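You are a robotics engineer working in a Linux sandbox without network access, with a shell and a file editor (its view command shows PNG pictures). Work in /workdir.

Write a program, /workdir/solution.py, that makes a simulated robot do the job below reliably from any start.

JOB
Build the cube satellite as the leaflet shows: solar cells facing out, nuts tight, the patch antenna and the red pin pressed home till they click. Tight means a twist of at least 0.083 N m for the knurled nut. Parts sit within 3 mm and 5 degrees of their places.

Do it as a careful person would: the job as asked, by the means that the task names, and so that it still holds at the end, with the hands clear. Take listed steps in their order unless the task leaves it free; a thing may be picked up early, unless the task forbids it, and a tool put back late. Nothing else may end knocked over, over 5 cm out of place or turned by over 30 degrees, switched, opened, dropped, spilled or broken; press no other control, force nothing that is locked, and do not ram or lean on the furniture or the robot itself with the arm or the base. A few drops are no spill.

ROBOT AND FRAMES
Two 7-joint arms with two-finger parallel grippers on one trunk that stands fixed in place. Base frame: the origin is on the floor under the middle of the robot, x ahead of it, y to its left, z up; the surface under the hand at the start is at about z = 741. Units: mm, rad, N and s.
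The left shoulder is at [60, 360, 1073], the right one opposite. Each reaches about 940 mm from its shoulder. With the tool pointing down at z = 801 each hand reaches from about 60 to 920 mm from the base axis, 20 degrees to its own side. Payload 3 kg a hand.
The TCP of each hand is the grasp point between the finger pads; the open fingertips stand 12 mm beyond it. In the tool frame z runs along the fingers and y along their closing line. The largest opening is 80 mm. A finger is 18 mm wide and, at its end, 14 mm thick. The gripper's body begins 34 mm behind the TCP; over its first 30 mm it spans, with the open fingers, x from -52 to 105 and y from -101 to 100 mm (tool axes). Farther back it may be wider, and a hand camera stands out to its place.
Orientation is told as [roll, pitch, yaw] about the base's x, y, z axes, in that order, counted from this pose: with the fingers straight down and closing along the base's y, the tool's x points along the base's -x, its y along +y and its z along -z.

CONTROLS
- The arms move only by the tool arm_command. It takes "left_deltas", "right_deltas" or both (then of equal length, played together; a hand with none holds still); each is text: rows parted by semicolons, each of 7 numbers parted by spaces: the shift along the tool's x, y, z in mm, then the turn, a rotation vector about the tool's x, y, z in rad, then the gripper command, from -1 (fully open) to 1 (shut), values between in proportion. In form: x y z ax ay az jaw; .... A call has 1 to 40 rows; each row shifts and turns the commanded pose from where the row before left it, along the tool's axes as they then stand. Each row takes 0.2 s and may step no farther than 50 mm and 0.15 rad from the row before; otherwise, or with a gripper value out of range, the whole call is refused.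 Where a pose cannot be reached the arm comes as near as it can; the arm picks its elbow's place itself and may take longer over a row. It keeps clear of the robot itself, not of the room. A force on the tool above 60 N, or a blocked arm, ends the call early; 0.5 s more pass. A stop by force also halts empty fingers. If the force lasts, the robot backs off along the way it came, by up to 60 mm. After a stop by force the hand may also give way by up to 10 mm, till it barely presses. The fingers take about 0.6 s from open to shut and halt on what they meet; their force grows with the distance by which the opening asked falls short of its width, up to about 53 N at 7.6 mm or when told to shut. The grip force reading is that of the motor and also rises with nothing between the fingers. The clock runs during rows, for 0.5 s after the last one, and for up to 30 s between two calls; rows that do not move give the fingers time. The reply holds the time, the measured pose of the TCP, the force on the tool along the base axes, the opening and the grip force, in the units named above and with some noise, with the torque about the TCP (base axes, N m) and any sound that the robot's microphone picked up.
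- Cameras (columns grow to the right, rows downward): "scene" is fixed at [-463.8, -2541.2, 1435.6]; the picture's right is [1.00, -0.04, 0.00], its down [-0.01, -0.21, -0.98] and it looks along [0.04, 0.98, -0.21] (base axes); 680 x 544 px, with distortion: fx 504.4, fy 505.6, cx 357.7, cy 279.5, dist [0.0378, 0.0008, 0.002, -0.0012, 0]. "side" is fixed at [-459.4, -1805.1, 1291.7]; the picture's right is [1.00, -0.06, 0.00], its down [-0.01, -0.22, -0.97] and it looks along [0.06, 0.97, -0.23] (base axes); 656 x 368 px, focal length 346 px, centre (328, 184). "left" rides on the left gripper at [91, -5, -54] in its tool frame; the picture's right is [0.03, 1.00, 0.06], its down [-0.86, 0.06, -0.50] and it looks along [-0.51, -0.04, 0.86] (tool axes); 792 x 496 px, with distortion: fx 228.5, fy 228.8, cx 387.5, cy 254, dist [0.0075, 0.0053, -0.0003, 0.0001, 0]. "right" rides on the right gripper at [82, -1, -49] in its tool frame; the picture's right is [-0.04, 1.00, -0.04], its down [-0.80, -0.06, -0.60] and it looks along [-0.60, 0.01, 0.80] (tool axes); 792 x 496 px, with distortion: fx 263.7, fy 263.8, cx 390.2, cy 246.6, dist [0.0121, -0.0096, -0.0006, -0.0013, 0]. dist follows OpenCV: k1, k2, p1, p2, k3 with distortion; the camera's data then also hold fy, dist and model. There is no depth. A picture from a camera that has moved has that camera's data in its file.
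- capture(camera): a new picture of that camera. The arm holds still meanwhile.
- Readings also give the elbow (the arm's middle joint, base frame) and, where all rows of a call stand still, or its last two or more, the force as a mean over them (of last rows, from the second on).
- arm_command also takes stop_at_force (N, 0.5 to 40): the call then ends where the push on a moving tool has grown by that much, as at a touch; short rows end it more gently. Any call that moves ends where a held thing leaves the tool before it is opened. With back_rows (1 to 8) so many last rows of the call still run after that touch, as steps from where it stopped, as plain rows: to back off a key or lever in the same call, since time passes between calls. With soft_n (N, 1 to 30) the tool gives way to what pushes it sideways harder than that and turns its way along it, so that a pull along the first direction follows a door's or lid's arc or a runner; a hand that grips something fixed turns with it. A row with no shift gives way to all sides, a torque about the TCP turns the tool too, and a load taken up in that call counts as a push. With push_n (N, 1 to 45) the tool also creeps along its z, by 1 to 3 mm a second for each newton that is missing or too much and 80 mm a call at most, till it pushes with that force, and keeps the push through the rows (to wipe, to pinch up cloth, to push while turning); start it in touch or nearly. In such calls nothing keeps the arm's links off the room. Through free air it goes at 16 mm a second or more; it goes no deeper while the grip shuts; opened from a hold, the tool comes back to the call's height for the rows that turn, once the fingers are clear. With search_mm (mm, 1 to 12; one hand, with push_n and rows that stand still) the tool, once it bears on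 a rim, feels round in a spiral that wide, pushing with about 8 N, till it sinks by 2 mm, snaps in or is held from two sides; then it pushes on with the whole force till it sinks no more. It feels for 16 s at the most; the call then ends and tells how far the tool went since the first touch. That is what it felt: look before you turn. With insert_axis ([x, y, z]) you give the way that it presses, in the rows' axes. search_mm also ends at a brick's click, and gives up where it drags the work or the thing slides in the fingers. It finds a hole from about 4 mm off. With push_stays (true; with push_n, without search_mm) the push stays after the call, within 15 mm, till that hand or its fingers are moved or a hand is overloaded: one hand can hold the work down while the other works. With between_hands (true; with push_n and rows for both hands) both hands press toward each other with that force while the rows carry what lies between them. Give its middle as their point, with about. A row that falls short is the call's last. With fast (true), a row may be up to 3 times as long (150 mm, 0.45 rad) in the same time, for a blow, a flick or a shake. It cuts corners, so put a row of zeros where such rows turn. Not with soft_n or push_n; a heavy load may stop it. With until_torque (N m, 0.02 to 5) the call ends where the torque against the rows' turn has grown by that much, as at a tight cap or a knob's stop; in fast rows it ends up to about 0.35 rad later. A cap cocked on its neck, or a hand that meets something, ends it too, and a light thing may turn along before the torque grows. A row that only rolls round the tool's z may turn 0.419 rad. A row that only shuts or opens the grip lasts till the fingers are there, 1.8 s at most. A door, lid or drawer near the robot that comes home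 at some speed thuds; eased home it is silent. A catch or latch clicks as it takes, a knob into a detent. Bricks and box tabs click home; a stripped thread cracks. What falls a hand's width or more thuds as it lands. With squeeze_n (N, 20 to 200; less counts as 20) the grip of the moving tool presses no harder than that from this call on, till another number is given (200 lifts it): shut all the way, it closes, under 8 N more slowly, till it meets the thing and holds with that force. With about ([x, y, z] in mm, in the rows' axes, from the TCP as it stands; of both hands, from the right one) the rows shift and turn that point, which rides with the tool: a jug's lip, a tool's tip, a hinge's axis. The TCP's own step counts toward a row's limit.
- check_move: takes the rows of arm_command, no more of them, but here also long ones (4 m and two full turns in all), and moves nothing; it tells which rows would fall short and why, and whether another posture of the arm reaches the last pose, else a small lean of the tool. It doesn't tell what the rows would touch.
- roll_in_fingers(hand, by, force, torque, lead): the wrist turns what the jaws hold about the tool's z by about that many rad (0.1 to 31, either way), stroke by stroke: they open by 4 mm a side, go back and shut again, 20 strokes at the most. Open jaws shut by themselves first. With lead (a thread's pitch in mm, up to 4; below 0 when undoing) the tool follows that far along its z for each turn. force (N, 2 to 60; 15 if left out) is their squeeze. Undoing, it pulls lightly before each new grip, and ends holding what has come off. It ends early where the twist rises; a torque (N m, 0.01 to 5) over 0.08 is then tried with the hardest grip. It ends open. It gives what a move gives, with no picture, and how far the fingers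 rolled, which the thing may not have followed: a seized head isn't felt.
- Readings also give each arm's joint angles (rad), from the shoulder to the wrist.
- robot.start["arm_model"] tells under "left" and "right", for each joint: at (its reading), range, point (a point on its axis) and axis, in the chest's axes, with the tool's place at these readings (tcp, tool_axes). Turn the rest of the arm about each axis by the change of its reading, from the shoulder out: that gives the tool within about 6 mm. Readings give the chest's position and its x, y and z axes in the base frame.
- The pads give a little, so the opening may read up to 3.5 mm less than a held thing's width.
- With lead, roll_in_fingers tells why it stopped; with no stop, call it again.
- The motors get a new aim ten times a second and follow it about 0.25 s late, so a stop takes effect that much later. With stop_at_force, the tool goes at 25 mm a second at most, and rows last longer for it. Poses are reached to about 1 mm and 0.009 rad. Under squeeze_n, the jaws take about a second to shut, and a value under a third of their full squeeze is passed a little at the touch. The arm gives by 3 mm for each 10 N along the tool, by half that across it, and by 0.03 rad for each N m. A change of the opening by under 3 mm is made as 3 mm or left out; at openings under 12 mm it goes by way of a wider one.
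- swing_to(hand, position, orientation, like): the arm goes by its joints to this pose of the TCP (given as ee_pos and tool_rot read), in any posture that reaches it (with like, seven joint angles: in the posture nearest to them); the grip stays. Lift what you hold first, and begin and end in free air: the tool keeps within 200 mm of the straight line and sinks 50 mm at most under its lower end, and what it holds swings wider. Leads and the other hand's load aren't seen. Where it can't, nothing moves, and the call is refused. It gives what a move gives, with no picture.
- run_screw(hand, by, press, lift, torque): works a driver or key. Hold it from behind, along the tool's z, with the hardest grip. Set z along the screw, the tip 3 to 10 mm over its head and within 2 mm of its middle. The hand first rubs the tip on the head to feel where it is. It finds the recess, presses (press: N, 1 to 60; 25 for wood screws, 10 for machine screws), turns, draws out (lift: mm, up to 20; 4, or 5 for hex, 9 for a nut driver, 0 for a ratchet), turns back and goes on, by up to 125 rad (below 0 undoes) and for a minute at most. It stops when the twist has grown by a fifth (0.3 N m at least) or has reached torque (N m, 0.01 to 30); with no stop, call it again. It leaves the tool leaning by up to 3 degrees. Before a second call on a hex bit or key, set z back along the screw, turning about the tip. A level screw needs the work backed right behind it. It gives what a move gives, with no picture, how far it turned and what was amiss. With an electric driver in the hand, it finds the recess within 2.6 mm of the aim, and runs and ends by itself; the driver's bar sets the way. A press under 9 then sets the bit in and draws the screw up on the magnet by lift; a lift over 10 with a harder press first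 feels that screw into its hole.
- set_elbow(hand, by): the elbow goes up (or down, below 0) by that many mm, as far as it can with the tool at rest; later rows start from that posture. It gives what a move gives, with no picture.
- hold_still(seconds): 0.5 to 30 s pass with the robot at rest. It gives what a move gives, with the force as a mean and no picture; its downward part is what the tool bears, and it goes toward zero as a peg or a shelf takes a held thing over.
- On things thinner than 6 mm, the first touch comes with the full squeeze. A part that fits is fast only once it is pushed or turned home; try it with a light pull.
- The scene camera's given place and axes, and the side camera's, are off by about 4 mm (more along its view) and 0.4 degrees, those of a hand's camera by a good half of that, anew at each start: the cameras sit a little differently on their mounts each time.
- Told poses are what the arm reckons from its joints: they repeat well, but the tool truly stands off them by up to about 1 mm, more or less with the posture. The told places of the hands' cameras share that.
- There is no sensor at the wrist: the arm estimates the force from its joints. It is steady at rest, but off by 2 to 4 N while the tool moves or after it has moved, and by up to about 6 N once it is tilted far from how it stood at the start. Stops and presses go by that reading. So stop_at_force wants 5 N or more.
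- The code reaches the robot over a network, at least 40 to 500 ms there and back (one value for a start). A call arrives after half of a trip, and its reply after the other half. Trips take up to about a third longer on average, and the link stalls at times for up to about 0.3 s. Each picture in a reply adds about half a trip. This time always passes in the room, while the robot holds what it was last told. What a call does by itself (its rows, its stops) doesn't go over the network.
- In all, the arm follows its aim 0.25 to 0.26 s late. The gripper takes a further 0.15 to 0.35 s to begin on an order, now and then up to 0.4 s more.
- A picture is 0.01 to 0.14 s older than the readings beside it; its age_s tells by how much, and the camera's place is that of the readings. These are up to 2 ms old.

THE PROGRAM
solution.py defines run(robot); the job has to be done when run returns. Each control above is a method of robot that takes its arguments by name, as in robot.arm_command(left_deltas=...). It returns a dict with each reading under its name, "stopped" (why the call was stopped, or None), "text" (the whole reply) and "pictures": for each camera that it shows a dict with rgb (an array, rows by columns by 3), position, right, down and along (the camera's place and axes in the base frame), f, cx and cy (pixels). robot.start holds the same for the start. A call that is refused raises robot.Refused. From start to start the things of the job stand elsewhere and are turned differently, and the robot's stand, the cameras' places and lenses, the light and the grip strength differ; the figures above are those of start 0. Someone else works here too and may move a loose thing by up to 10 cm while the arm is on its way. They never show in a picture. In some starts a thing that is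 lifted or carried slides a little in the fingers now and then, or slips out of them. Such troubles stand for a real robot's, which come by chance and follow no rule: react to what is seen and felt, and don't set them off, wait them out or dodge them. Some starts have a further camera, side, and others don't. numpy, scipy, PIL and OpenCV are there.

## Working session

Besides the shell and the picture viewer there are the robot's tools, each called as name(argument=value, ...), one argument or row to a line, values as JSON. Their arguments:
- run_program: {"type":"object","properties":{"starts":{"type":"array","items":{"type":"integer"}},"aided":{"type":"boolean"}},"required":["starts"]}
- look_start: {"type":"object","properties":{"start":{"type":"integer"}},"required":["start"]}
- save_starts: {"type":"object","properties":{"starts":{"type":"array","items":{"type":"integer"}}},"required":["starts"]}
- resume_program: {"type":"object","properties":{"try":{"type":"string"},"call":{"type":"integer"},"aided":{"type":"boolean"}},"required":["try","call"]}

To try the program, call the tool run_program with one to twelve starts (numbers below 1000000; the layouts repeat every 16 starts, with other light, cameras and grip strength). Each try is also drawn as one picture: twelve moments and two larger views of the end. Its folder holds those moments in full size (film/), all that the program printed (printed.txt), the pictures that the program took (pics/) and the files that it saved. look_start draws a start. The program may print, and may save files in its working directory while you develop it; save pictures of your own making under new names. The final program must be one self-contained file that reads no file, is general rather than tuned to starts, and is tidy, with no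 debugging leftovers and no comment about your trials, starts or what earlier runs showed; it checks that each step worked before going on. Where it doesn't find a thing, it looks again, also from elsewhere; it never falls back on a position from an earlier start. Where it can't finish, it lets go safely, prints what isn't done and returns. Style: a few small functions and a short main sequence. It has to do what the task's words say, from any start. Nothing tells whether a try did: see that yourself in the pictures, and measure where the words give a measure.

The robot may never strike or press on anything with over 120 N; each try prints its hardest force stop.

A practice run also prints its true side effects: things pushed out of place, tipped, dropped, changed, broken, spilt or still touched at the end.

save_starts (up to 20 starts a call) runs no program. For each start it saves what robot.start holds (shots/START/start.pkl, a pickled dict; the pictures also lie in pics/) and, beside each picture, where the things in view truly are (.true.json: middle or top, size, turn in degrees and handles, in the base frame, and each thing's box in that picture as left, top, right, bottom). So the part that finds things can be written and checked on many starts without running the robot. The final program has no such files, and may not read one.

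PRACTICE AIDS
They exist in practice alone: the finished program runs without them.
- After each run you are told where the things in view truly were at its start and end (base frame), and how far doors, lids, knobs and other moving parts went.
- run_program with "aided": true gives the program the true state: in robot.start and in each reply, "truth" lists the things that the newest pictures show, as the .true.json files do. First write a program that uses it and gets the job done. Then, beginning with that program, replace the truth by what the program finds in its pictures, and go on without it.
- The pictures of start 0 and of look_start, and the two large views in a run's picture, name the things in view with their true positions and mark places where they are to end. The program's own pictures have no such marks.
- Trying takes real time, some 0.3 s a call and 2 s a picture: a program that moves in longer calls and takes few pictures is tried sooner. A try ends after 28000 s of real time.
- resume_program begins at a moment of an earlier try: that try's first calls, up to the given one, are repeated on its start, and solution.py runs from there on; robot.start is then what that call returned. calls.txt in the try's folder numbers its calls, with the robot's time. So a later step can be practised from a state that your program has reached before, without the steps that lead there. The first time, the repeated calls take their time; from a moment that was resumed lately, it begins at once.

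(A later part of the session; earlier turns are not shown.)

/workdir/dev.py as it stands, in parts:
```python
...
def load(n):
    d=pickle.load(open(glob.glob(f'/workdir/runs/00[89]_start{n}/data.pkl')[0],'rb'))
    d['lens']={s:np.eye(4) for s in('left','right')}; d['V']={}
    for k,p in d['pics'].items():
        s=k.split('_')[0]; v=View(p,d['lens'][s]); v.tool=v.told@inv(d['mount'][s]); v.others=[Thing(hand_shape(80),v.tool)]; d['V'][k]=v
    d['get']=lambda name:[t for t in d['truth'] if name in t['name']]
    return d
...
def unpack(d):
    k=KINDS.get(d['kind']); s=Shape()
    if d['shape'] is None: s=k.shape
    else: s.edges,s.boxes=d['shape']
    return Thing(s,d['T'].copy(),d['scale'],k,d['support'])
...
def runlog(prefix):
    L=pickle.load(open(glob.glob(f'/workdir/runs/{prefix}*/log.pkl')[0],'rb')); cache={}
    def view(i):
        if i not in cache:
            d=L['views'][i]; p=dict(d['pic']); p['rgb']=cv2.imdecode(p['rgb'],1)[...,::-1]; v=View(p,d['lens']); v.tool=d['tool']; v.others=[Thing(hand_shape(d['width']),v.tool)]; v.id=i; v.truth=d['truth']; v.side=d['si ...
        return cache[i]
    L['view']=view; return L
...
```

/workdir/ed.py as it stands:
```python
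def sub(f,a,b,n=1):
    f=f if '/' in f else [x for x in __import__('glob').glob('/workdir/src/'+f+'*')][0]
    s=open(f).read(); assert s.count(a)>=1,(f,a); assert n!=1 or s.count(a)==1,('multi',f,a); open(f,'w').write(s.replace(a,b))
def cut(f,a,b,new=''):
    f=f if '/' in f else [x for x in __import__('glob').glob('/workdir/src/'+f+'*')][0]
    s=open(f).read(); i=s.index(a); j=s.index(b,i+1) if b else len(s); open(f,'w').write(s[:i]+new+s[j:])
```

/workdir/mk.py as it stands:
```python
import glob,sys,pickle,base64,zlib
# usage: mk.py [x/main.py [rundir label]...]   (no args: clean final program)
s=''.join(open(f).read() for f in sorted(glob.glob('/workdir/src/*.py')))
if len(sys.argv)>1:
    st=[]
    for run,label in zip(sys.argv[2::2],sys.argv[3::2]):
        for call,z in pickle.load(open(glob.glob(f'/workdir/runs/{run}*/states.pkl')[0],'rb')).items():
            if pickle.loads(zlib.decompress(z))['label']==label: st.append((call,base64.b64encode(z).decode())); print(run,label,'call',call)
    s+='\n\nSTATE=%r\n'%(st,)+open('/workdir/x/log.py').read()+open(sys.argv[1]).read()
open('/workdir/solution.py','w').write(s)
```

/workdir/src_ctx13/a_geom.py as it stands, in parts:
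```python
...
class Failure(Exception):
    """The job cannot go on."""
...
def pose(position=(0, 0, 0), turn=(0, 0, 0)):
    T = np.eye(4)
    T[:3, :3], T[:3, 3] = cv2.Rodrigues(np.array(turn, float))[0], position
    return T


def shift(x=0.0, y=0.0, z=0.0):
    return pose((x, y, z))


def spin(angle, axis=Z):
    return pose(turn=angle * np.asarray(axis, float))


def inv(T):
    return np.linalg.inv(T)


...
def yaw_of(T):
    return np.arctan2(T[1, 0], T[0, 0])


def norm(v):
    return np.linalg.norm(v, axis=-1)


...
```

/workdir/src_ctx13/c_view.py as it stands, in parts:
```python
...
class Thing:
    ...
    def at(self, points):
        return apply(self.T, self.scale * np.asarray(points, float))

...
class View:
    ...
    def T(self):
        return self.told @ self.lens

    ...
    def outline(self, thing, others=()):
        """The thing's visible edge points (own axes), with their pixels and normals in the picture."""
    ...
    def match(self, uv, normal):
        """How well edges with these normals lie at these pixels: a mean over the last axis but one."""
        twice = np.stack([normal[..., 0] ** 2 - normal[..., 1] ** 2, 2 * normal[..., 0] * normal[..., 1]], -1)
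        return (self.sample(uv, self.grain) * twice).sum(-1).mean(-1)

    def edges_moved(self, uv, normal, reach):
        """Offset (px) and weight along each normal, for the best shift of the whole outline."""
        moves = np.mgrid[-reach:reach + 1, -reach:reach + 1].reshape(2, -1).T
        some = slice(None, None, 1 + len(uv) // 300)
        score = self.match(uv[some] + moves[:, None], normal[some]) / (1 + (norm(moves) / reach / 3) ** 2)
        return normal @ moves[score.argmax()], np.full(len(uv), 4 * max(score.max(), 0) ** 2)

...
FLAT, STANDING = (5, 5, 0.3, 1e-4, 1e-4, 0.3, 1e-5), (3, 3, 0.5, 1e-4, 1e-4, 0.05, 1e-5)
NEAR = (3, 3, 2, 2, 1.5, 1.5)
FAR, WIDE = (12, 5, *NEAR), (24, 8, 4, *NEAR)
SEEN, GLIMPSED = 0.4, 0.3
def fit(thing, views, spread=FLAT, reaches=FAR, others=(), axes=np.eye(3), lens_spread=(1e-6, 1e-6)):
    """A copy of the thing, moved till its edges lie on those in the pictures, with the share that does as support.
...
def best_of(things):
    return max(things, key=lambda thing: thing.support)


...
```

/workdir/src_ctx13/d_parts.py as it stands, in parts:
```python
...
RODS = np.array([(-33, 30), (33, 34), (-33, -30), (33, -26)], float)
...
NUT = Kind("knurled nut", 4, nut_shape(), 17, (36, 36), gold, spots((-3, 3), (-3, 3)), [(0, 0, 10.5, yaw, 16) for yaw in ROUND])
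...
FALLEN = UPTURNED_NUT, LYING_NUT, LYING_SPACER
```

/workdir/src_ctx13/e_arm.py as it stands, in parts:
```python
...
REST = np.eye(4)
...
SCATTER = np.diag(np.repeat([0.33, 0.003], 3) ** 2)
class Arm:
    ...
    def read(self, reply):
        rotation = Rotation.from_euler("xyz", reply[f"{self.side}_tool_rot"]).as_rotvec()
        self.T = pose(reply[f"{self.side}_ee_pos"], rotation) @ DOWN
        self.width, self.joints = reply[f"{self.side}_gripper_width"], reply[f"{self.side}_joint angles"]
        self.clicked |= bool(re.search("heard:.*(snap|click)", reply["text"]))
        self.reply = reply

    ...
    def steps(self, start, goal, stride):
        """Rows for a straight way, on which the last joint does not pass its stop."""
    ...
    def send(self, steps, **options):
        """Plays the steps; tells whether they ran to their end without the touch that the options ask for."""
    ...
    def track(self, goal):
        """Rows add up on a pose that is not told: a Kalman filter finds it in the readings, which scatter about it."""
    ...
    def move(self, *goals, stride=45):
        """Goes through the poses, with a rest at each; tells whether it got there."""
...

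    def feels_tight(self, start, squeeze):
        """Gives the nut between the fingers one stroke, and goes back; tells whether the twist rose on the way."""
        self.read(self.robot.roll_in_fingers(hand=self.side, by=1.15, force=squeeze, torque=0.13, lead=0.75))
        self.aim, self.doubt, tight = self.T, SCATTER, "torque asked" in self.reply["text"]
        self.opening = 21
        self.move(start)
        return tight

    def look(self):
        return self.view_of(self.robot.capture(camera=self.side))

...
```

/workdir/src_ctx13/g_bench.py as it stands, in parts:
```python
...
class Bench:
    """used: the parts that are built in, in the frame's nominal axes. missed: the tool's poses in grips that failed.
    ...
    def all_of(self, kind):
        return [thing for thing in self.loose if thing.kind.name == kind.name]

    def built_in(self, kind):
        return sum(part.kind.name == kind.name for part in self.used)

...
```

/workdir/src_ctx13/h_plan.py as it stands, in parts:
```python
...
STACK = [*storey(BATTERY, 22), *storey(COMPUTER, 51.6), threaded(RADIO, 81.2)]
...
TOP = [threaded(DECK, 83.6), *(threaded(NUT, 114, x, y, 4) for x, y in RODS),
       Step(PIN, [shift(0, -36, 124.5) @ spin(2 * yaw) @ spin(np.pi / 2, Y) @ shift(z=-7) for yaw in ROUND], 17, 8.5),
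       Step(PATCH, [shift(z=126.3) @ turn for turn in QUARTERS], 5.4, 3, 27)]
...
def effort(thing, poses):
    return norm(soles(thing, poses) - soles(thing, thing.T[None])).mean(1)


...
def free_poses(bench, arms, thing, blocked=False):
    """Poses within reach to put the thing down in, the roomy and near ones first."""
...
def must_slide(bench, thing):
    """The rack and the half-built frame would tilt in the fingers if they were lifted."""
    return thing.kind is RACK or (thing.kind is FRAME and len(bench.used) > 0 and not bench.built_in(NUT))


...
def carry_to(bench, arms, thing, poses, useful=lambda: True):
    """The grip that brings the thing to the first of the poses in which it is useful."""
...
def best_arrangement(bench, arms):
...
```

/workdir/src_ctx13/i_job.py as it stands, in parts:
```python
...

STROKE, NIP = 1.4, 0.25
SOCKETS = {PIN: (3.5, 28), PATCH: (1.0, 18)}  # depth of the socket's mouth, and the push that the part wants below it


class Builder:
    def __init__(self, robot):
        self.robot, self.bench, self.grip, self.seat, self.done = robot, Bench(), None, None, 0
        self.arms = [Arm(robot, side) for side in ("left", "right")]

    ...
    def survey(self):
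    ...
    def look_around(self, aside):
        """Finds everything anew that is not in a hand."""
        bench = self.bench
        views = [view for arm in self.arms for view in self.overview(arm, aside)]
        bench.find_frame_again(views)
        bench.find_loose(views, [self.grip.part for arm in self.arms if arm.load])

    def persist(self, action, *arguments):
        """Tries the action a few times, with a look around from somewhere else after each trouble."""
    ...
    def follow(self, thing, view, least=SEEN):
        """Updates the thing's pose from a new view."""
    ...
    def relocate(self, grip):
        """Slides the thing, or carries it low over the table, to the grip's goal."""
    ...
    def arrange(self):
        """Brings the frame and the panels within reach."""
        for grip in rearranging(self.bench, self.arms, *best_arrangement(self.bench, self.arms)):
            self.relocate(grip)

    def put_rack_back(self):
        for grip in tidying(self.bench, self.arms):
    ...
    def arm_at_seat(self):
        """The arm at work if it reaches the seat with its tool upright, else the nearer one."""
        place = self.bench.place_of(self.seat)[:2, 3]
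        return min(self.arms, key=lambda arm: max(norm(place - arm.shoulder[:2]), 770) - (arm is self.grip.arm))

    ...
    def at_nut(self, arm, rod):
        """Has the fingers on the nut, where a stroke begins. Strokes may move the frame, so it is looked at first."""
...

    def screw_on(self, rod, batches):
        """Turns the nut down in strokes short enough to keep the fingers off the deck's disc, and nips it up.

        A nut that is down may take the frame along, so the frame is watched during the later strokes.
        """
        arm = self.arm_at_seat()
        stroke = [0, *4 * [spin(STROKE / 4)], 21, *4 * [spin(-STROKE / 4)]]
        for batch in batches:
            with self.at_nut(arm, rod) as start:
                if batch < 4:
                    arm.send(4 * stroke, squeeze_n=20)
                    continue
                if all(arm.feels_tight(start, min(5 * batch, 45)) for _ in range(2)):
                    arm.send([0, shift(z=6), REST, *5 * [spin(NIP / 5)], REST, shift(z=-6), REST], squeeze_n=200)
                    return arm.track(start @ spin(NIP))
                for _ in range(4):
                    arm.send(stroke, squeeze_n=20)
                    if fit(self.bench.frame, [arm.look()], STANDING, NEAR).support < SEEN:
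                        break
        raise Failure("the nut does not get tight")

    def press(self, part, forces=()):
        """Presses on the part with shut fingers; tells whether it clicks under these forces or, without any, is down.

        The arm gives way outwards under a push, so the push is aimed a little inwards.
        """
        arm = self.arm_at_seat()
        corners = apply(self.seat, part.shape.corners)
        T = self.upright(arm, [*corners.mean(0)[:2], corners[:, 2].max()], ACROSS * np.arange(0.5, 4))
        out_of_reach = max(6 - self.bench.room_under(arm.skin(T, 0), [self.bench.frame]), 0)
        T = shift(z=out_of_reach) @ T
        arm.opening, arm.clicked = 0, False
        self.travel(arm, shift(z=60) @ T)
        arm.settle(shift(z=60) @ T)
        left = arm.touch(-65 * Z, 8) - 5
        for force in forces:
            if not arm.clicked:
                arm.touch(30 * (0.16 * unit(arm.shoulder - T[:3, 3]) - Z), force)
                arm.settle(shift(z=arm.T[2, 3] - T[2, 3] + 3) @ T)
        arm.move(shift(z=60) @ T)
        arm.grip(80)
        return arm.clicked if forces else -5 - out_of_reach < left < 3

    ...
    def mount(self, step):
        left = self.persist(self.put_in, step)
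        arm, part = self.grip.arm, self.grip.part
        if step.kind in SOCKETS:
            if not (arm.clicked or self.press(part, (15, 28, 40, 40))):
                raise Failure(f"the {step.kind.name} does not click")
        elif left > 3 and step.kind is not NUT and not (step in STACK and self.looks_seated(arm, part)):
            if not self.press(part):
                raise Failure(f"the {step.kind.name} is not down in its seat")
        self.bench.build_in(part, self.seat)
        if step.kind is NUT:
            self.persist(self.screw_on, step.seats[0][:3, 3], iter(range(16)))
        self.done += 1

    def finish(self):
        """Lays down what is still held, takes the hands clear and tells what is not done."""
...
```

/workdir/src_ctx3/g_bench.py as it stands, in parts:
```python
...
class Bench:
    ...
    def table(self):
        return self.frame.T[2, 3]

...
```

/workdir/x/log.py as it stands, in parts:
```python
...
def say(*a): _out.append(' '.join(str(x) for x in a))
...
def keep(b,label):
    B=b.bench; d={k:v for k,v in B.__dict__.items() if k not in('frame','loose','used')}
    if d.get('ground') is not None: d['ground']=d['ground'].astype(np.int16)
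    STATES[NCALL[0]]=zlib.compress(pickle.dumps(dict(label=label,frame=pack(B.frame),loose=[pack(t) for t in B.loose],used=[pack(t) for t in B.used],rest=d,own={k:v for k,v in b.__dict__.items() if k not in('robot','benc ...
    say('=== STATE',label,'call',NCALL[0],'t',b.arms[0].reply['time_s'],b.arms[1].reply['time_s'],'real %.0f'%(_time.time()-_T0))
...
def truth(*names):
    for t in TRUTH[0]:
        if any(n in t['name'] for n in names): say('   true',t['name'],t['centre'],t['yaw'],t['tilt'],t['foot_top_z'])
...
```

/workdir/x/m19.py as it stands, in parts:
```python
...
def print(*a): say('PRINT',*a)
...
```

```bash
cd /workdir && cat ed.py && python3 - <<'E'
from ed import *
cut('e_','    def feels_tight','    def look(self)','''    def feels_tight(self, start, squeeze):
        """Gives the nut between the fingers one stroke from this pose, and ends open; tells whether the twist rose."""
        self.move(start)
        self.read(self.robot.roll_in_fingers(hand=self.side, by=1.15, force=squeeze, torque=0.13, lead=0.75))
        self.aim, self.doubt, self.opening = self.T, SCATTER, 21
        return "torque asked" in self.reply["text"]

''')
cut('i_','    def screw_on','    def press(self','''    def turned_along(self, arm, rod):
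        """Looks whether the frame has followed the nut round its rod."""
        frame, view, pivot = self.bench.frame, arm.look(), shift(*self.bench.scale * rod)
        guesses = [replace(frame, T=frame.T @ pivot @ spin(-turn) @ inv(pivot)) for turn in np.arange(0, 1.6, 0.02)]
        guesses.sort(key=lambda guess: -view.match(*view.outline(guess)[1:]))
        seen = best_of(fit(guess, [view], STANDING) for guess in (frame, *guesses[:3]))
        turned = seen.support > GLIMPSED and yaw_of(inv(seen.T) @ frame.T) > 0.15
        if turned:
            frame.T = seen.T
        return turned

    def gets_down(self, arm, rod, start, squeeze):
        """Gives the nut a few strokes, and stops if it gets down: then the twist rises, or the frame turns along."""
        if all(arm.feels_tight(start, squeeze) for _ in range(2)) or self.turned_along(arm, rod):
            return True
        for _ in range(4):
            arm.send([21, *arm.steps(arm.aim, start, 45), REST, *FORTH, REST], squeeze_n=20)
            arm.track(start @ spin(STROKE))
            if self.turned_along(arm, rod):
                return True
        return False

    def screw_on(self, rod, batches):
        """Turns the nut down in strokes short enough to keep the fingers off the deck's disc.

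        Then it nips the nut up, under a push that holds the frame on the table.
        """
        arm = self.arm_at_seat()
        for batch in batches:
            with self.at_nut(arm, rod) as start:
                if batch < 4:
                    arm.send(4 * [*FORTH, *BACK], squeeze_n=20)
                elif self.gets_down(arm, rod, start, min(5 * batch, 45)):
                    arm.send([0, shift(z=6), REST, *5 * [spin(NIP / 5)], REST, shift(z=-6), REST], squeeze_n=200)
                    return arm.track(arm.aim @ spin(NIP))
        raise Failure("the nut does not get tight")

    def set_straight(self):
        """Brings the frame back to its stand if a nut has taken it far along."""
        if effort(self.bench.frame, self.stand[None]) > 30:
            with suppress(Trouble):
                self.relocate(carry_to(self.bench, self.arms, self.bench.frame, [self.stand]))

''')
sub('i_','STROKE, NIP = 1.4, 0.25\n','STROKE, NIP = 1.4, 0.25\nFORTH, BACK = [0, *4 * [spin(STROKE / 4)]], [21, *4 * [spin(-STROKE / 4)]]\n')
sub('i_','self.robot, self.bench, self.grip, self.seat, self.done = robot, Bench(), None, None, 0','self.robot, self.bench, self.done = robot, Bench(), 0\n        self.grip = self.seat = self.stand = None')
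sub('i_','''*best_arrangement(self.bench, self.arms)):
            self.relocate(grip)
''','''*best_arrangement(self.bench, self.arms)):
            self.relocate(grip)
        self.stand = self.bench.frame.T
''')
sub('i_','''iter(range(16)))
''','''iter(range(16)))
            self.set_straight()
''')
sub('h_','len(bench.used) > 0 and not bench.built_in(NUT))','len(bench.used) > 0 and bench.built_in(NUT) < NUT.count)')
E
sed -n 310,365p src/i_job.py; sed -n 168,198p src/d_parts.py
```

```text
def sub(f,a,b,n=1):
    f=f if '/' in f else [x for x in __import__('glob').glob('/workdir/src/'+f+'*')][0]
    s=open(f).read(); assert s.count(a)>=1,(f,a); assert n!=1 or s.count(a)==1,('multi',f,a); open(f,'w').write(s.replace(a,b))
def cut(f,a,b,new=''):
    f=f if '/' in f else [x for x in __import__('glob').glob('/workdir/src/'+f+'*')][0]
    s=open(f).read(); i=s.index(a); j=s.index(b,i+1) if b else len(s); open(f,'w').write(s[:i]+new+s[j:])
            if arm.touch(-16 * Z, 10) > 1.5 or arm.grip(0, squeeze_n=20) < 10:
                raise Trouble("the nut is not on its rod")
            yield start
        finally:
            arm.grip(21)
            arm.move(shift(z=39) @ arm.aim)

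    def turned_along(self, arm, rod):
        """Looks whether the frame has followed the nut round its rod."""
        frame, view, pivot = self.bench.frame, arm.look(), shift(*self.bench.scale * rod)
        guesses = [replace(frame, T=frame.T @ pivot @ spin(-turn) @ inv(pivot)) for turn in np.arange(0, 1.6, 0.02)]
        guesses.sort(key=lambda guess: -view.match(*view.outline(guess)[1:]))
        seen = best_of(fit(guess, [view], STANDING) for guess in (frame, *guesses[:3]))
        turned = seen.support > GLIMPSED and yaw_of(inv(seen.T) @ frame.T) > 0.15
        if turned:
            frame.T = seen.T
        return turned

    def gets_down(self, arm, rod, start, squeeze):
        """Gives the nut a few strokes, and stops if it gets down: then the twist rises, or the frame turns along."""
        if all(arm.feels_tight(start, squeeze) for _ in range(2)) or self.turned_along(arm, rod):
            return True
        for _ in range(4):
            arm.send([21, *arm.steps(arm.aim, start, 45), REST, *FORTH, REST], squeeze_n=20)
            arm.track(start @ spin(STROKE))
            if self.turned_along(arm, rod):
                return True
        return False

    def screw_on(self, rod, batches):
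        """Turns the nut down in strokes short enough to keep the fingers off the deck's disc.

        Then it nips the nut up, under a push that holds the frame on the table.
        """
        arm = self.arm_at_seat()
        for batch in batches:
            with self.at_nut(arm, rod) as start:
                if batch < 4:
                    arm.send(4 * [*FORTH, *BACK], squeeze_n=20)
                elif self.gets_down(arm, rod, start, min(5 * batch, 45)):
                    arm.send([0, shift(z=6), REST, *5 * [spin(NIP / 5)], REST, shift(z=-6), REST], squeeze_n=200)
                    return arm.track(arm.aim @ spin(NIP))
        raise Failure("the nut does not get tight")

    def set_straight(self):
        """Brings the frame back to its stand if a nut has taken it far along."""
        if effort(self.bench.frame, self.stand[None]) > 30:
            with suppress(Trouble):
                self.relocate(carry_to(self.bench, self.arms, self.bench.frame, [self.stand]))

    def press(self, part, forces=()):
        """Presses on the part with shut fingers; tells whether it clicks under these forces or, without any, is down.

        The arm gives way outwards under a push, so the push is aimed a little inwards.
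        """
        arm = self.arm_at_seat()
ROUND = np.arange(12) * np.pi / 12
CORNERS = np.vstack([spots((-39, -26, 26, 39), (-18, 18)), spots((-18, 18), (-39, -26, 26, 39))])
FRAME = Kind("frame", 1, frame_shape(), 11, (4, 1), grey, 1.46 * CORNERS,
             [(x, y, tips, yaw, width) for tips in (98, 111)
              for x, y, yaw, width in ((-29, 0, 0, 64), (29, 4, 0, 64), (0, -24, 1.63, 70), (0, 28, 1.63, 70))])
RACK = Kind("rack", 1, rack_shape(0), 3, (1, 1), white, spots((-44, -22, 22, 44), (-84, -72)),
            [*((0, -75, 11, yaw, 17.6) for yaw in ROUND), *((0, y, 11, ACROSS, 60) for y in (-41, -13, 22))])
BATTERY = Kind("battery board", 1, battery_shape(), 2, (4, 1), tinted(GREEN, 1.0), CORNERS,
               [(0, 0, 4.5, ACROSS, 39.6), (0, 40, 22.5, 0, 5.2)])
COMPUTER = Kind("computer board", 1, chip_shape(29.3, 17.9, 17.9, True), 2, (4, 1), tinted(BLUE, 1.04), CORNERS,
                [(0, 0, 5, ACROSS, 35.8), (0, 40, 19.5, 0, 5.2)])
RADIO = Kind("radio board", 1, chip_shape(10.8, 18.8, 19.8, False), 2, (4, 1), tinted(RED, 1.2), CORNERS,
             [(0, 0, 5, ACROSS, 37.6)])
DECK = Kind("antenna deck", 1, deck_shape(), 30, (4, 1), gold, CORNERS, [(0, 0, 33, yaw, 42.4) for yaw in ROUND[3:10]])
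SATELLITE = replace(FRAME, grips=[(0, 0, 116.6, yaw, 42.4) for yaw in ROUND[5:8]])
SPACER = Kind("spacer bar", 4, spacer_shape(), 25, (2, 2), grey, spots([0], range(-20, 21, 5)),
              [(0, 0, 10, ACROSS, 6), (3, 0, 10, 0, 70), (-3, 0, 10, 0, 70)])
PANEL = Kind("solar panel", 4, panel_shape(), 94, (2, 1), tinted(GREEN, 1.08), spots(range(-40, 41, 8), [0]), [(0, 0, 81, 0, 2)])
NUT = Kind("knurled nut", 4, nut_shape(), 17, (36, 36), gold, spots((-3, 3), (-3, 3)), [(0, 0, 10.5, yaw, 16) for yaw in ROUND])
PATCH = Kind("patch antenna", 1, patch_shape(), 12, (4, 4), white, spots((-9, 0, 9), (-9, 0, 9)),
             [(*aside * spin(yaw)[:2, 0], 3, yaw, 25 * abs(spin(yaw)[:2, 0]).sum()) for yaw in ROUND for aside in (0, -6, 6)])
PIN = Kind("red pin", 1, pin_shape(), 7, (1, 1), tinted(RED, 1.6), spots((-18, -12, -6, 0), (-3, 3)),
           [(-12, 0, 1.5, 0, 14), (-16, 0, 1.5, 0, 14), *((-9, 0, 1.5, yaw, 27) for yaw in (-0.9, -0.5, 0.5, 0.9)),
            *((0, y, 1.5, yaw, 44) for yaw in ROUND[5:8] for y in (-4, 0, 4))])
UPTURNED_NUT = Kind(NUT.name, 4, upturned_nut_shape(), 13, (36, 36), gold, spots((-4, 4), (-4, 4)),
                    [(0, 0, 1.5, yaw, 16) for yaw in ROUND[::3]], pose(16.8 * Z, np.pi * Y))
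LYING_NUT = Kind(NUT.name, 4, lying_nut_shape(), 8, (10, 1), gold, spots((-3, 3), (-2, 2)),
                 [(9, 0, 1.5, 0, 16), *((1, 0, 1.5, yaw, 22) for yaw in ROUND[3::3])], on_side(7.7, 9))
LYING_SPACER = Kind(SPACER.name, 4, lying_spacer_shape(), 7, (2, 2), grey, spots((-5, 5), (-18, 0, 18)),
                    [(10, 0, 1, 0, 70), (0, 0, 1, ACROSS, 20)], on_side(5, 13.8))
FALLEN = UPTURNED_NUT, LYING_NUT, LYING_SPACER
```

```bash
cd /workdir && export OMP_NUM_THREADS=1 && python3 - <<'E'
from ed import *
sub('i_','''                if batch < 4:
                    arm.send(4 * [*FORTH, *BACK], squeeze_n=20)
                elif self.gets_down(arm, rod, start, min(5 * batch, 45)):
                    arm.send([0, shift(z=6), REST, *5 * [spin(NIP / 5)], REST, shift(z=-6), REST], squeeze_n=200)
                    return arm.track(arm.aim @ spin(NIP))
''','''                if batch < 4:
                    arm.send(4 * [*FORTH, *BACK], squeeze_n=20)
                if batch < 4 or not self.gets_down(arm, rod, start, min(5 * batch, 45)):
                    continue
                arm.send([0, shift(z=6), REST, *5 * [spin(NIP / 5)], REST, shift(z=-6), REST], squeeze_n=200)
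                arm.track(arm.aim @ spin(NIP))
            return self.follow(self.bench.frame, arm.look())
''')
E
sed -n 60,80p dev.py
cat > s2.py <<'E'
from dev import *
import time
for run in ('040_start68','040_start79','040_start80','039_start68'):
    L=runlog(run); out=[]
    F=[f for f in L['fits'] if f['who']=='screw_on']
    F=sorted(F,key=lambda f:f['thing']['support'])[:8]
    for f in F:
        frame=unpack(f['given']); v=L['view'](f['views'][0]); t0=time.time()
        rod=min((np.array([x,y,114.]) for x,y in RODS),key=lambda r:norm(frame.at(r)-v.tool[:3,3])); pivot=shift(*frame.scale*rod)
        g=[replace(frame,T=frame.T@pivot@spin(-t)@inv(pivot),support=t) for t in np.arange(0.3,1.6,0.02)]
        g.sort(key=lambda q:-v.match(*v.outline(q)[1:]))
        s=best_of(fit(q,[v],STANDING) for q in g[:3])
        out.append('v%d %.2f/%.2f(%.2f)'%(f['views'][0],fit(frame,[v],STANDING).support,s.support,yaw_of(inv(s.T)@frame.T)))
    print(run,out,'%.1fs'%(time.time()-t0))
E
python3 s2.py
```

```text
        if i not in cache:
            d=L['views'][i]; p=dict(d['pic']); p['rgb']=cv2.imdecode(p['rgb'],1)[...,::-1]; v=View(p,d['lens']); v.tool=d['tool']; v.others=[Thing(hand_shape(d['width']),v.tool)]; v.id=i; v.truth=d['truth']; v.side=d['side']; v.call=d['call']; cache[i]=v
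        return cache[i]
    L['view']=view; return L
def crop(v,point,r,size=380):
    c=v.pixels(np.array([point],float))[0]; h=r*v.focal[0]/norm(v.T[:3,3]-point); z=size/2/h
    return cv2.warpAffine(np.ascontiguousarray(v.rgb),np.array([[-z,0,(c[0]+h)*z],[0,-z,(c[1]+h)*z]]),(size,size),flags=cv2.INTER_CUBIC)
def fk(side,q,n=0):
    m=pickle.load(open(f'/workdir/shots/{n}/start.pkl','rb'))['arm_model'][side]; T=shift(z=1073); out=[]
    for a,a0,p,ax in zip(q,m['at'],m['point'],m['axis']):
        out.append((apply(T,p),T[:3,:3]@ax)); T=T@shift(*p)@spin(a-a0,unit(np.array(ax)))@shift(*-np.array(p))
    return out,apply(T,m['tcp'])
def state(run,label):
    import zlib
    for call,z in pickle.load(open(glob.glob(f'/workdir/runs/{run}*/states.pkl')[0],'rb')).items():
        s=pickle.loads(zlib.decompress(z))
        if s['label']==label:
            B=Bench(); B.frame=unpack(s['frame']); B.__dict__.update(s['rest']); B.loose=[unpack(t) for t in s['loose']]; B.used=[unpack(t) for t in s['used']]; return B
def why(B,A,st,p,n=10):
    goals=[B.place_of(seat) for seat in st.seats if all(norm((seat-q.T)[:3,3])>1 for q in B.used)]
    print(p.kind.name,p.T[:3,3].round(),round(np.degrees(yaw_of(p.T))),shoulder_distances(A,p.T[None]).T.round(),'frame',B.frame.T[:2,3].round(),shoulder_distances(A,np.array(goals[:1])).T.round())Traceback (most recent call last):
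  File "/workdir/s2.py", line 11, in <module>
    g.sort(key=lambda q:-v.match(*v.outline(q)[1:]))
    ~~~~~~^^^^^^^^^^^^^^^^^^^^^^^^^^^^^^^^^^^^^^^^^^
ValueError: operands could not be broadcast together with shapes (698,) (746,) 
```

```bash
cd /workdir && export OMP_NUM_THREADS=1 && grep -n "\.match(" src/*.py && python3 - <<'E'
from ed import *
sub('c_','''    def edges_moved(''','''    def likeness(self, thing):
        _, uv, normal = self.outline(thing)
        return self.match(uv[None], normal)[0] if len(uv) else 0.0

    def edges_moved(''')
sub('i_','''        guesses.sort(key=lambda guess: -view.match(*view.outline(guess)[1:]))
        seen = best_of(fit(guess, [view], STANDING) for guess in (frame, *guesses[:3]))
''','''        seen = best_of(fit(guess, [view], STANDING) for guess in (frame, *sorted(guesses, key=view.likeness)[-3:]))
''')
sub('/workdir/s2.py','g.sort(key=lambda q:-v.match(*v.outline(q)[1:]))','g.sort(key=lambda q:-v.likeness(q))')
E
python3 s2.py
```

```text
src/c_view.py:112:        score = self.match(uv[some] + moves[:, None], normal[some]) / (1 + (norm(moves) / reach / 3) ** 2)
src/i_job.py:321:        guesses.sort(key=lambda guess: -view.match(*view.outline(guess)[1:]))
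040_start68 ['v103 0.07/0.52(0.51)', 'v157 0.14/0.32(0.44)', 'v132 0.19/0.24(0.30)', 'v71 0.59/0.09(0.33)', 'v73 0.69/0.09(0.31)', 'v94 0.59/0.09(0.92)', 'v152 0.66/0.14(1.56)', 'v98 0.58/0.09(1.25)'] 5.6s
040_start79 ['v150 0.61/0.10(0.30)', 'v149 0.62/0.09(1.36)', 'v151 0.61/0.09(0.31)', 'v144 0.62/0.10(1.36)', 'v113 0.53/0.09(1.45)', 'v120 0.56/0.10(1.44)', 'v121 0.57/0.10(1.45)', 'v123 0.55/0.10(1.44)'] 5.6s
040_start80 ['v157 0.58/0.14(0.30)', 'v153 0.56/0.12(0.30)', 'v155 0.58/0.12(0.31)', 'v84 0.63/0.11(0.61)', 'v77 0.52/0.11(0.64)', 'v74 0.57/0.13(0.64)', 'v79 0.56/0.11(0.63)', 'v72 0.54/0.12(0.62)'] 5.4s
039_start68 [] 5.4s
```

```bash
cd /workdir && export OMP_NUM_THREADS=1 && python3 - <<'E'
from ed import *
cut('i_','        guesses = [replace(frame, T=frame.T @ pivot','        turned = seen.support','''        seen = fit(frame, [view], STANDING)
        if seen.support < 0.5:
            guesses = [replace(frame, T=frame.T @ pivot @ spin(-turn) @ inv(pivot)) for turn in np.arange(0, 1.6, 0.02)]
            seen = best_of([seen, *(fit(guess, [view], STANDING, WIDE) for guess in sorted(guesses, key=view.likeness)[-6:])])
''')
E
cat > s3.py <<'E'
from dev import *
class A: pass
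L=runlog('040_start68')
for f in L['fits']:
    if f['who']=='screw_on' and f['views'][0] in (103,157,132,71):
        b=Builder.__new__(Builder); b.bench=Bench(); b.bench.frame=frame=unpack(f['given']); v=L['view'](f['views'][0]); a=A(); a.look=lambda: v; T0=frame.T
        rod=min((np.array([x,y,114.]) for x,y in RODS),key=lambda r:norm(frame.at(r)-v.tool[:3,3])); r0=frame.at(rod)
        print(v.id,b.turned_along(a,rod),yaw_of(inv(frame.T)@T0),frame.at(rod)-r0,fit(frame,[v],STANDING,NEAR).support,[(t['centre'],t['yaw'],t['tilt']) for t in v.truth or [] if 'frame' in t['name']],T0[:2,3],np.degrees(yaw_of(T0)))
E
python3 s3.py
cat > x/m21.py <<'E'
_print=print
def print(*a): say('PRINT',*a)
_ta=Builder.turned_along
def ta(b,arm,rod):
    r=_ta(b,arm,rod); truth('frame'); say('TURNED' if r else 'still'); return r
Builder.turned_along=ta
def upset(b):
    B=b.bench
    for h,part in product((6,11,16,22),B.all_of(NUT)):
        try: g=carry_to(B,b.arms,part,free_poses(B,b.arms,part)[:120]@pose(h*Z,1.1*Y))
        except Trouble: continue
        try: b.relocate(g)
        except Trouble as t: say('upset',t)
        break
    b.look_around(10); say('kinds',[(t.kind.name[:3],t.kind in FALLEN and 'F%d'%FALLEN.index(t.kind),int(100*t.support)) for t in B.loose])
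def main(b):
    B=b.bench; cam=b.robot.start['pictures']['left']['position']
    try:
        b.survey(); say('table',B.table,'size',B.scale*130,[a.lens[:3,3] for a in b.arms],[(t.kind.name[:4],int(100*t.support)) for t in B.loose]); keep(b,'survey')
        b.persist(b.arrange); keep(b,'arranged')
        for i,step in enumerate(STACK+TOP):
            if i==8 and UPSET(cam): upset(b)
            b.mount(step); truth(step.kind.name[-3:],'frame','deck' if i>7 else 'frame'); keep(b,'step%d'%i)
        print('done'); _print('done')
    except (Trouble,Failure) as e: print('STOPPED',e); _print('STOPPED',e)
    b.finish()
E
python3 - <<'E'
import pickle
c=pickle.load(open('/workdir/shots/133/start.pkl','rb'))['pictures']['left']['position']; print(c)
open('/workdir/x/m21.py','a').write('UPSET=lambda cam: abs(cam[0]-%.1f)+abs(cam[1]-%.1f)<1\n'%(c[0],c[1]))
E
python3 mk.py x/m21.py && python3 -c "import solution"
```

```text
71 False 1.829435527212637e-17 [0. 0. 0.] 0.3032470530281057 [([620.0, 99.0, 792.0], 7.0, 0)] [620.897  98.108] 7.635259140700862
103 True 0.5052710889780379 [-1.433 -0.247  0.324] 0.5465362027307702 [([606.0, 119.0, 792.0], -22.0, 0)] [620.821 102.717] 7.171973843759048
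132 True 0.20574745326393556 [-0.58   1.847  0.244] 0.6458462609240198 [([607.0, 116.0, 792.0], -37.0, 0)] [606.344 122.745] -25.725820027918587
157 True 0.48638893962072277 [-4.442  5.328  0.015] 0.7332695819202222 [([624.0, 114.0, 792.0], -70.0, 0)] [610.13  109.639] -41.98529613773515
[ 412.7  292.9 1064. ]
```

run_program(
  starts=[132,54,68,133],
  aided=true,
)

```text
start 132: the program ran to its end; ended at 1946 s after 744 calls; force stops 0; side effects: none; picture: runs/049_start132/film.png
truly, at the start (base frame, mm): satellite frame middle [668.0, 68.0, 792.0], turned 22.0 degrees; battery board middle [735.0, 299.0, 750.0], turned 101.0 degrees; spacer bar middle [765.0, -185.0, 749.0], turned 128.0 degrees; spacer bar middle [769.0, -242.0, 749.0], turned -1.0 degrees; computer board middle [724.0, 412.0, 750.0], turned -169.0 degrees; spacer bar middle [831.0, -268.0, 749.0], turned 130.0 degrees; spacer bar middle [861.0, -296.0, 749.0], turned 105.0 degrees; radio board middle [598.0, 287.0, 743.0], turned 76.0 degrees; antenna deck middle [600.0, 404.0, 759.0], turned 51.0 degrees; solar panel middle [752.0, -47.0, 781.0], turned -73.0 degrees; solar panel middle [784.0, -38.0, 781.0], turned -73.0 degrees; solar panel middle [815.0, -28.0, 781.0], turned -73.0 degrees; solar panel middle [846.0, -19.0, 781.0], turned -73.0 degrees; knurled nut middle [722.0, -246.0, 744.0], turned 103.0 degrees; knurled nut middle [740.0, -301.0, 744.0], turned -123.0 degrees; knurled nut middle [767.0, -337.0, 744.0], turned 2.0 degrees
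truly, at the end (base frame, mm): satellite frame middle [618.0, 98.0, 792.0], turned 6.0 degrees; battery board middle [618.0, 98.0, 766.0], turned 6.0 degrees; spacer bar middle [649.0, 105.0, 767.0], turned -174.0 degrees; spacer bar middle [588.0, 95.0, 768.0], turned 6.0 degrees; computer board middle [618.0, 98.0, 794.0], turned 6.0 degrees; spacer bar middle [588.0, 95.0, 796.0], turned -174.0 degrees; spacer bar middle [649.0, 105.0, 795.0], turned -174.0 degrees; radio board middle [618.0, 98.0, 816.0], turned 6.0 degrees; antenna deck middle [618.0, 98.0, 833.0], turned 6.0 degrees; solar panel middle [744.0, -3.0, 781.0], turned -27.0 degrees; solar panel middle [761.0, 25.0, 781.0], turned -27.0 degrees; solar panel middle [775.0, 52.0, 781.0], turned -27.0 degrees; solar panel middle [790.0, 81.0, 781.0], turned -27.0 degrees; knurled nut middle [585.0, 122.0, 847.0], turned 36.0 degrees; knurled nut middle [646.0, 133.0, 847.0], turned 180.0 degrees; knurled nut middle [591.0, 67.0, 847.0], turned -47.0 degrees
done

start 54: the program ran to its end; ended at 1850 s after 657 calls; force stops 0; side effects: none; picture: runs/049_start54/film.png
truly, at the start (base frame, mm): satellite frame middle [688.0, 39.0, 809.0], turned -88.0 degrees; battery board middle [886.0, 323.0, 767.0], turned -74.0 degrees; spacer bar middle [830.0, -350.0, 767.0], turned 102.0 degrees; spacer bar middle [809.0, -387.0, 767.0], turned 66.0 degrees; computer board middle [889.0, 186.0, 767.0], turned -55.0 degrees; spacer bar middle [782.0, -433.0, 767.0], turned -88.0 degrees; spacer bar middle [805.0, -471.0, 767.0], turned -55.0 degrees; radio board middle [747.0, 202.0, 761.0], turned -33.0 degrees; antenna deck middle [764.0, 367.0, 776.0], turned -2.0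 degrees; solar panel middle [715.0, -170.0, 798.0], turned -94.0 degrees; solar panel middle [747.0, -172.0, 798.0], turned -94.0 degrees; solar panel middle [780.0, -174.0, 798.0], turned -94.0 degrees; solar panel middle [812.0, -177.0, 798.0], turned -94.0 degrees; knurled nut middle [762.0, -332.0, 762.0], turned -23.0 degrees; knurled nut middle [750.0, -363.0, 762.0], turned 69.0 degrees; knurled nut middle [737.0, -391.0, 762.0], turned 107.0 degrees
truly, at the end (base frame, mm): satellite frame middle [681.0, 10.0, 809.0], turned -108.0 degrees; battery board middle [681.0, 11.0, 784.0], turned -108.0 degrees; spacer bar middle [675.0, -20.0, 812.0], turned -108.0 degrees; spacer bar middle [675.0, -20.0, 785.0], turned -108.0 degrees; computer board middle [681.0, 10.0, 811.0], turned -108.0 degrees; spacer bar middle [691.0, 39.0, 785.0], turned 72.0 degrees; spacer bar middle [691.0, 39.0, 812.0], turned 72.0 degrees; radio board middle [681.0, 10.0, 833.0], turned -108.0 degrees; antenna deck middle [681.0, 10.0, 850.0], turned -108.0 degrees; solar panel middle [715.0, -170.0, 798.0], turned -94.0 degrees; solar panel middle [747.0, -172.0, 798.0], turned -94.0 degrees; solar panel middle [780.0, -174.0, 798.0], turned -94.0 degrees; solar panel middle [812.0, -177.0, 798.0], turned -94.0 degrees; knurled nut middle [648.0, -12.0, 863.0], turned 156.0 degrees; knurled nut middle [664.0, 48.0, 863.0], turned -102.0 degrees; knurled nut middle [701.0, -29.0, 863.0], turned -122.0 degrees
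done

start 68: the program ran to its end; ended at 2015 s after 832 calls; force stops 0; side effects: none; picture: runs/049_start68/film.png
truly, at the start (base frame, mm): satellite frame middle [668.0, 68.0, 792.0], turned 22.0 degrees; battery board middle [735.0, 299.0, 750.0], turned 101.0 degrees; spacer bar middle [765.0, -185.0, 749.0], turned 128.0 degrees; spacer bar middle [769.0, -242.0, 749.0], turned -1.0 degrees; computer board middle [724.0, 412.0, 750.0], turned -169.0 degrees; spacer bar middle [831.0, -268.0, 749.0], turned 130.0 degrees; spacer bar middle [861.0, -296.0, 749.0], turned 105.0 degrees; radio board middle [598.0, 287.0, 743.0], turned 76.0 degrees; antenna deck middle [600.0, 404.0, 759.0], turned 51.0 degrees; solar panel middle [752.0, -47.0, 781.0], turned -73.0 degrees; solar panel middle [784.0, -38.0, 781.0], turned -73.0 degrees; solar panel middle [815.0, -28.0, 781.0], turned -73.0 degrees; solar panel middle [846.0, -19.0, 781.0], turned -73.0 degrees; knurled nut middle [722.0, -246.0, 744.0], turned 103.0 degrees; knurled nut middle [740.0, -301.0, 744.0], turned -123.0 degrees; knurled nut middle [767.0, -337.0, 744.0], turned 2.0 degrees
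truly, at the end (base frame, mm): satellite frame middle [619.0, 99.0, 792.0], turned 7.0 degrees; battery board middle [619.0, 99.0, 766.0], turned 7.0 degrees; spacer bar middle [650.0, 106.0, 767.0], turned -173.0 degrees; spacer bar middle [589.0, 96.0, 767.0], turned 6.0 degrees; computer board middle [619.0, 99.0, 794.0], turned 7.0 degrees; spacer bar middle [589.0, 96.0, 795.0], turned -173.0 degrees; spacer bar middle [650.0, 107.0, 795.0], turned -173.0 degrees; radio board middle [620.0, 100.0, 816.0], turned 7.0 degrees; antenna deck middle [619.0, 99.0, 833.0], turned 7.0 degrees; solar panel middle [744.0, -8.0, 781.0], turned -25.0 degrees; solar panel middle [759.0, 21.0, 781.0], turned -25.0 degrees; solar panel middle [774.0, 50.0, 781.0], turned -25.0 degrees; solar panel middle [788.0, 79.0, 781.0], turned -25.0 degrees; knurled nut middle [586.0, 124.0, 847.0], turned -19.0 degrees; knurled nut middle [646.0, 134.0, 847.0], turned 107.0 degrees; knurled nut middle [592.0, 68.0, 847.0], turned -129.0 degrees
done

start 133: the simulator could not run this start; take another
```

```bash
cd /workdir; ls runs | tail -5; for s in 132 54 68; do echo "== $s"; grep -nE "TURNED|PRINT|STATE step(7|8|9|1.)|rose|heard|true knurled" runs/049_start$s/log.txt | grep -v "true knurled" | sed -E 's/\{[^}]*\}//; s/\[[^]]*\] F \[[^]]*\]//' | cut -c1-170; done
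```

```text
047_start132
047_start133
049_start132
049_start54
049_start68
== 132
157:=== STATE step1 call 85 t 187.4 212.6 real 198
411:=== STATE step7 call 170 t 392.4 343.3 real 359
619:TURNED
629:=== STATE step8 call 290 t 420.4 731.0 real 1488
846:TURNED
874:=== STATE step9 call 419 t 1077.0 1054.9 real 2239
1075:TURNED
1103:=== STATE step10 call 546 t 1419.4 1396.6 real 2870
1331:TURNED
1360:=== STATE step11 call 678 t 1786.0 1759.2 real 3614
1481:#725 r arm_   Tz -0.15 w 11.4 50.9 q0.7,0.1 heard: snap | stopped in row 12 (right hand): FORCE
1487:=== STATE step12 call 728 t 1895.7 1911.6 real 3882
1515:#739 r arm_   Tz -0.02 w 22.7 50.4 q0.8,-0.1 heard: snap | stopped in row 8 (right hand): FORCE
1521:=== STATE step13 call 742 t 1895.7 1940.1 real 3920
1522:PRINT done
1525:PRINT Not done: knurled nut
1526:PRINT Not done: knurled nut
1527:PRINT Not done: red pin
1528:PRINT Not done: patch antenna
1529:PRINT Not done: putting the rack back
== 54
173:=== STATE step1 call 97 t 220.4 246.7 real 221
437:=== STATE step7 call 190 t 460.3 439.2 real 388
587:#279 r roll   Tz -0.1 w 22.6 0.0 q0.9,0.2 fingers rolled: 0.297 | strokes: 2 | stopped: the twist at the wrist rose to the torque asked for
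589:#281 r roll   Tz -0.08 w 22.6 0.1 q0.9,0.2 fingers rolled: 0.297 | strokes: 2 | stopped: the twist at the wrist rose to the torque asked for
601:=== STATE step8 call 285 t 465.4 728.8 real 885
606:PRINT Trouble: the knurled nut is not where it was expected
803:#387 r roll   Tz -0.03 w 22.6 0.1 q0.8,0.5 fingers rolled: 0.297 | strokes: 2 | stopped: the twist at the wrist rose to the torque asked for
805:#389 r roll   Tz -0.09 w 22.6 0.0 q0.8,0.4 fingers rolled: 0.942 | strokes: 2 | stopped: the twist at the wrist rose to the torque asked for
817:=== STATE step9 call 393 t 748.6 1096.0 real 1652
1002:#500 r roll   Tz -0.1 w 22.6 0.1 q0.8,0.5 fingers rolled: 0.035 | strokes: 2 | stopped: the twist at the wrist rose to the torque asked for
1004:#502 r roll   Tz -0.03 w 22.6 0.0 q0.8,0.5 fingers rolled: 0.035 | strokes: 2 | stopped: the twist at the wrist rose to the torque asked for
1016:=== STATE step10 call 506 t 748.6 1415.2 real 2267
1173:#593 r roll   Tz -0.16 w 22.6 0.0 q0.6,0.2 fingers rolled: 0.314 | strokes: 2 | stopped: the twist at the wrist rose to the torque asked for
1175:#595 r roll   Tz -0.07 w 22.6 0.2 q0.6,0.2 fingers rolled: 0.314 | strokes: 2 | stopped: the twist at the wrist rose to the torque asked for
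1187:=== STATE step11 call 599 t 748.6 1685.7 real 2743
1203:PRINT Trouble: the red pin is not where it was expected
1256:#635 l arm_   Tz 0.46 w 11.7 61.4 q0.6,0.6 heard: snap | stopped in row 12 (left hand): FORCE
1262:=== STATE step12 call 638 t 1804.6 1789.4 real 2932
1295:#652 r arm_   Tz -0.04 w 22.4 61.2 q0.8,0.4 heard: snap | stopped in row 2 (right hand): FORCE
1301:=== STATE step13 call 655 t 1835.1 1843.2 real 2968
1302:PRINT done
1305:PRINT Not done: knurled nut
1306:PRINT Not done: knurled nut
1307:PRINT Not done: red pin
1308:PRINT Not done: patch antenna
== 68
79:PRINT Trouble: the battery board is not where it was expected
172:=== STATE step1 call 97 t 210.8 232.4 real 244
394:#176 l arm_   Tz -0.23 w 0.0 27.1 q0.2,0.1 heard: thud | stopped in row 7 (left hand): the held thing left the tool; the commanded pose is now the measured one
395:PRINT Trouble: a thing slipped from the fingers
413:#192 l arm_   Tz -0.12 w 0.0 7.7 q0.1,-0.3 heard: thud | stopped in row 5 (left hand): the held thing left the tool; the commanded pose is now the measured one
414:PRINT Trouble: a thing slipped from the fingers
469:=== STATE step7 call 219 t 505.3 475.5 real 493
703:TURNED
731:=== STATE step8 call 362 t 883.4 864.0 real 1194
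954:TURNED
982:=== STATE step9 call 494 t 1208.1 1187.9 real 1988
1209:TURNED
1237:=== STATE step10 call 627 t 1535.2 1514.1 real 2630
1447:TURNED
1476:=== STATE step11 call 758 t 1862.8 1839.5 real 3305
1647:#814 r arm_   Tz -0.11 w 11.5 35.2 q0.7,0.0 heard: snap | stopped in row 11 (right hand): FORCE
1653:=== STATE step12 call 817 t 1974.5 1987.7 real 3616
1680:#827 r arm_   Tz 0.1 w 23.0 34.9 q0.8,-0.2 heard: snap | stopped in row 6 (right hand): FORCE
1686:=== STATE step13 call 830 t 1974.5 2010.0 real 3643
1687:PRINT done
1690:PRINT Not done: knurled nut
1691:PRINT Not done: knurled nut
1692:PRINT Not done: red pin
1693:PRINT Not done: patch antenna
1694:PRINT Not done: putting the rack back
```

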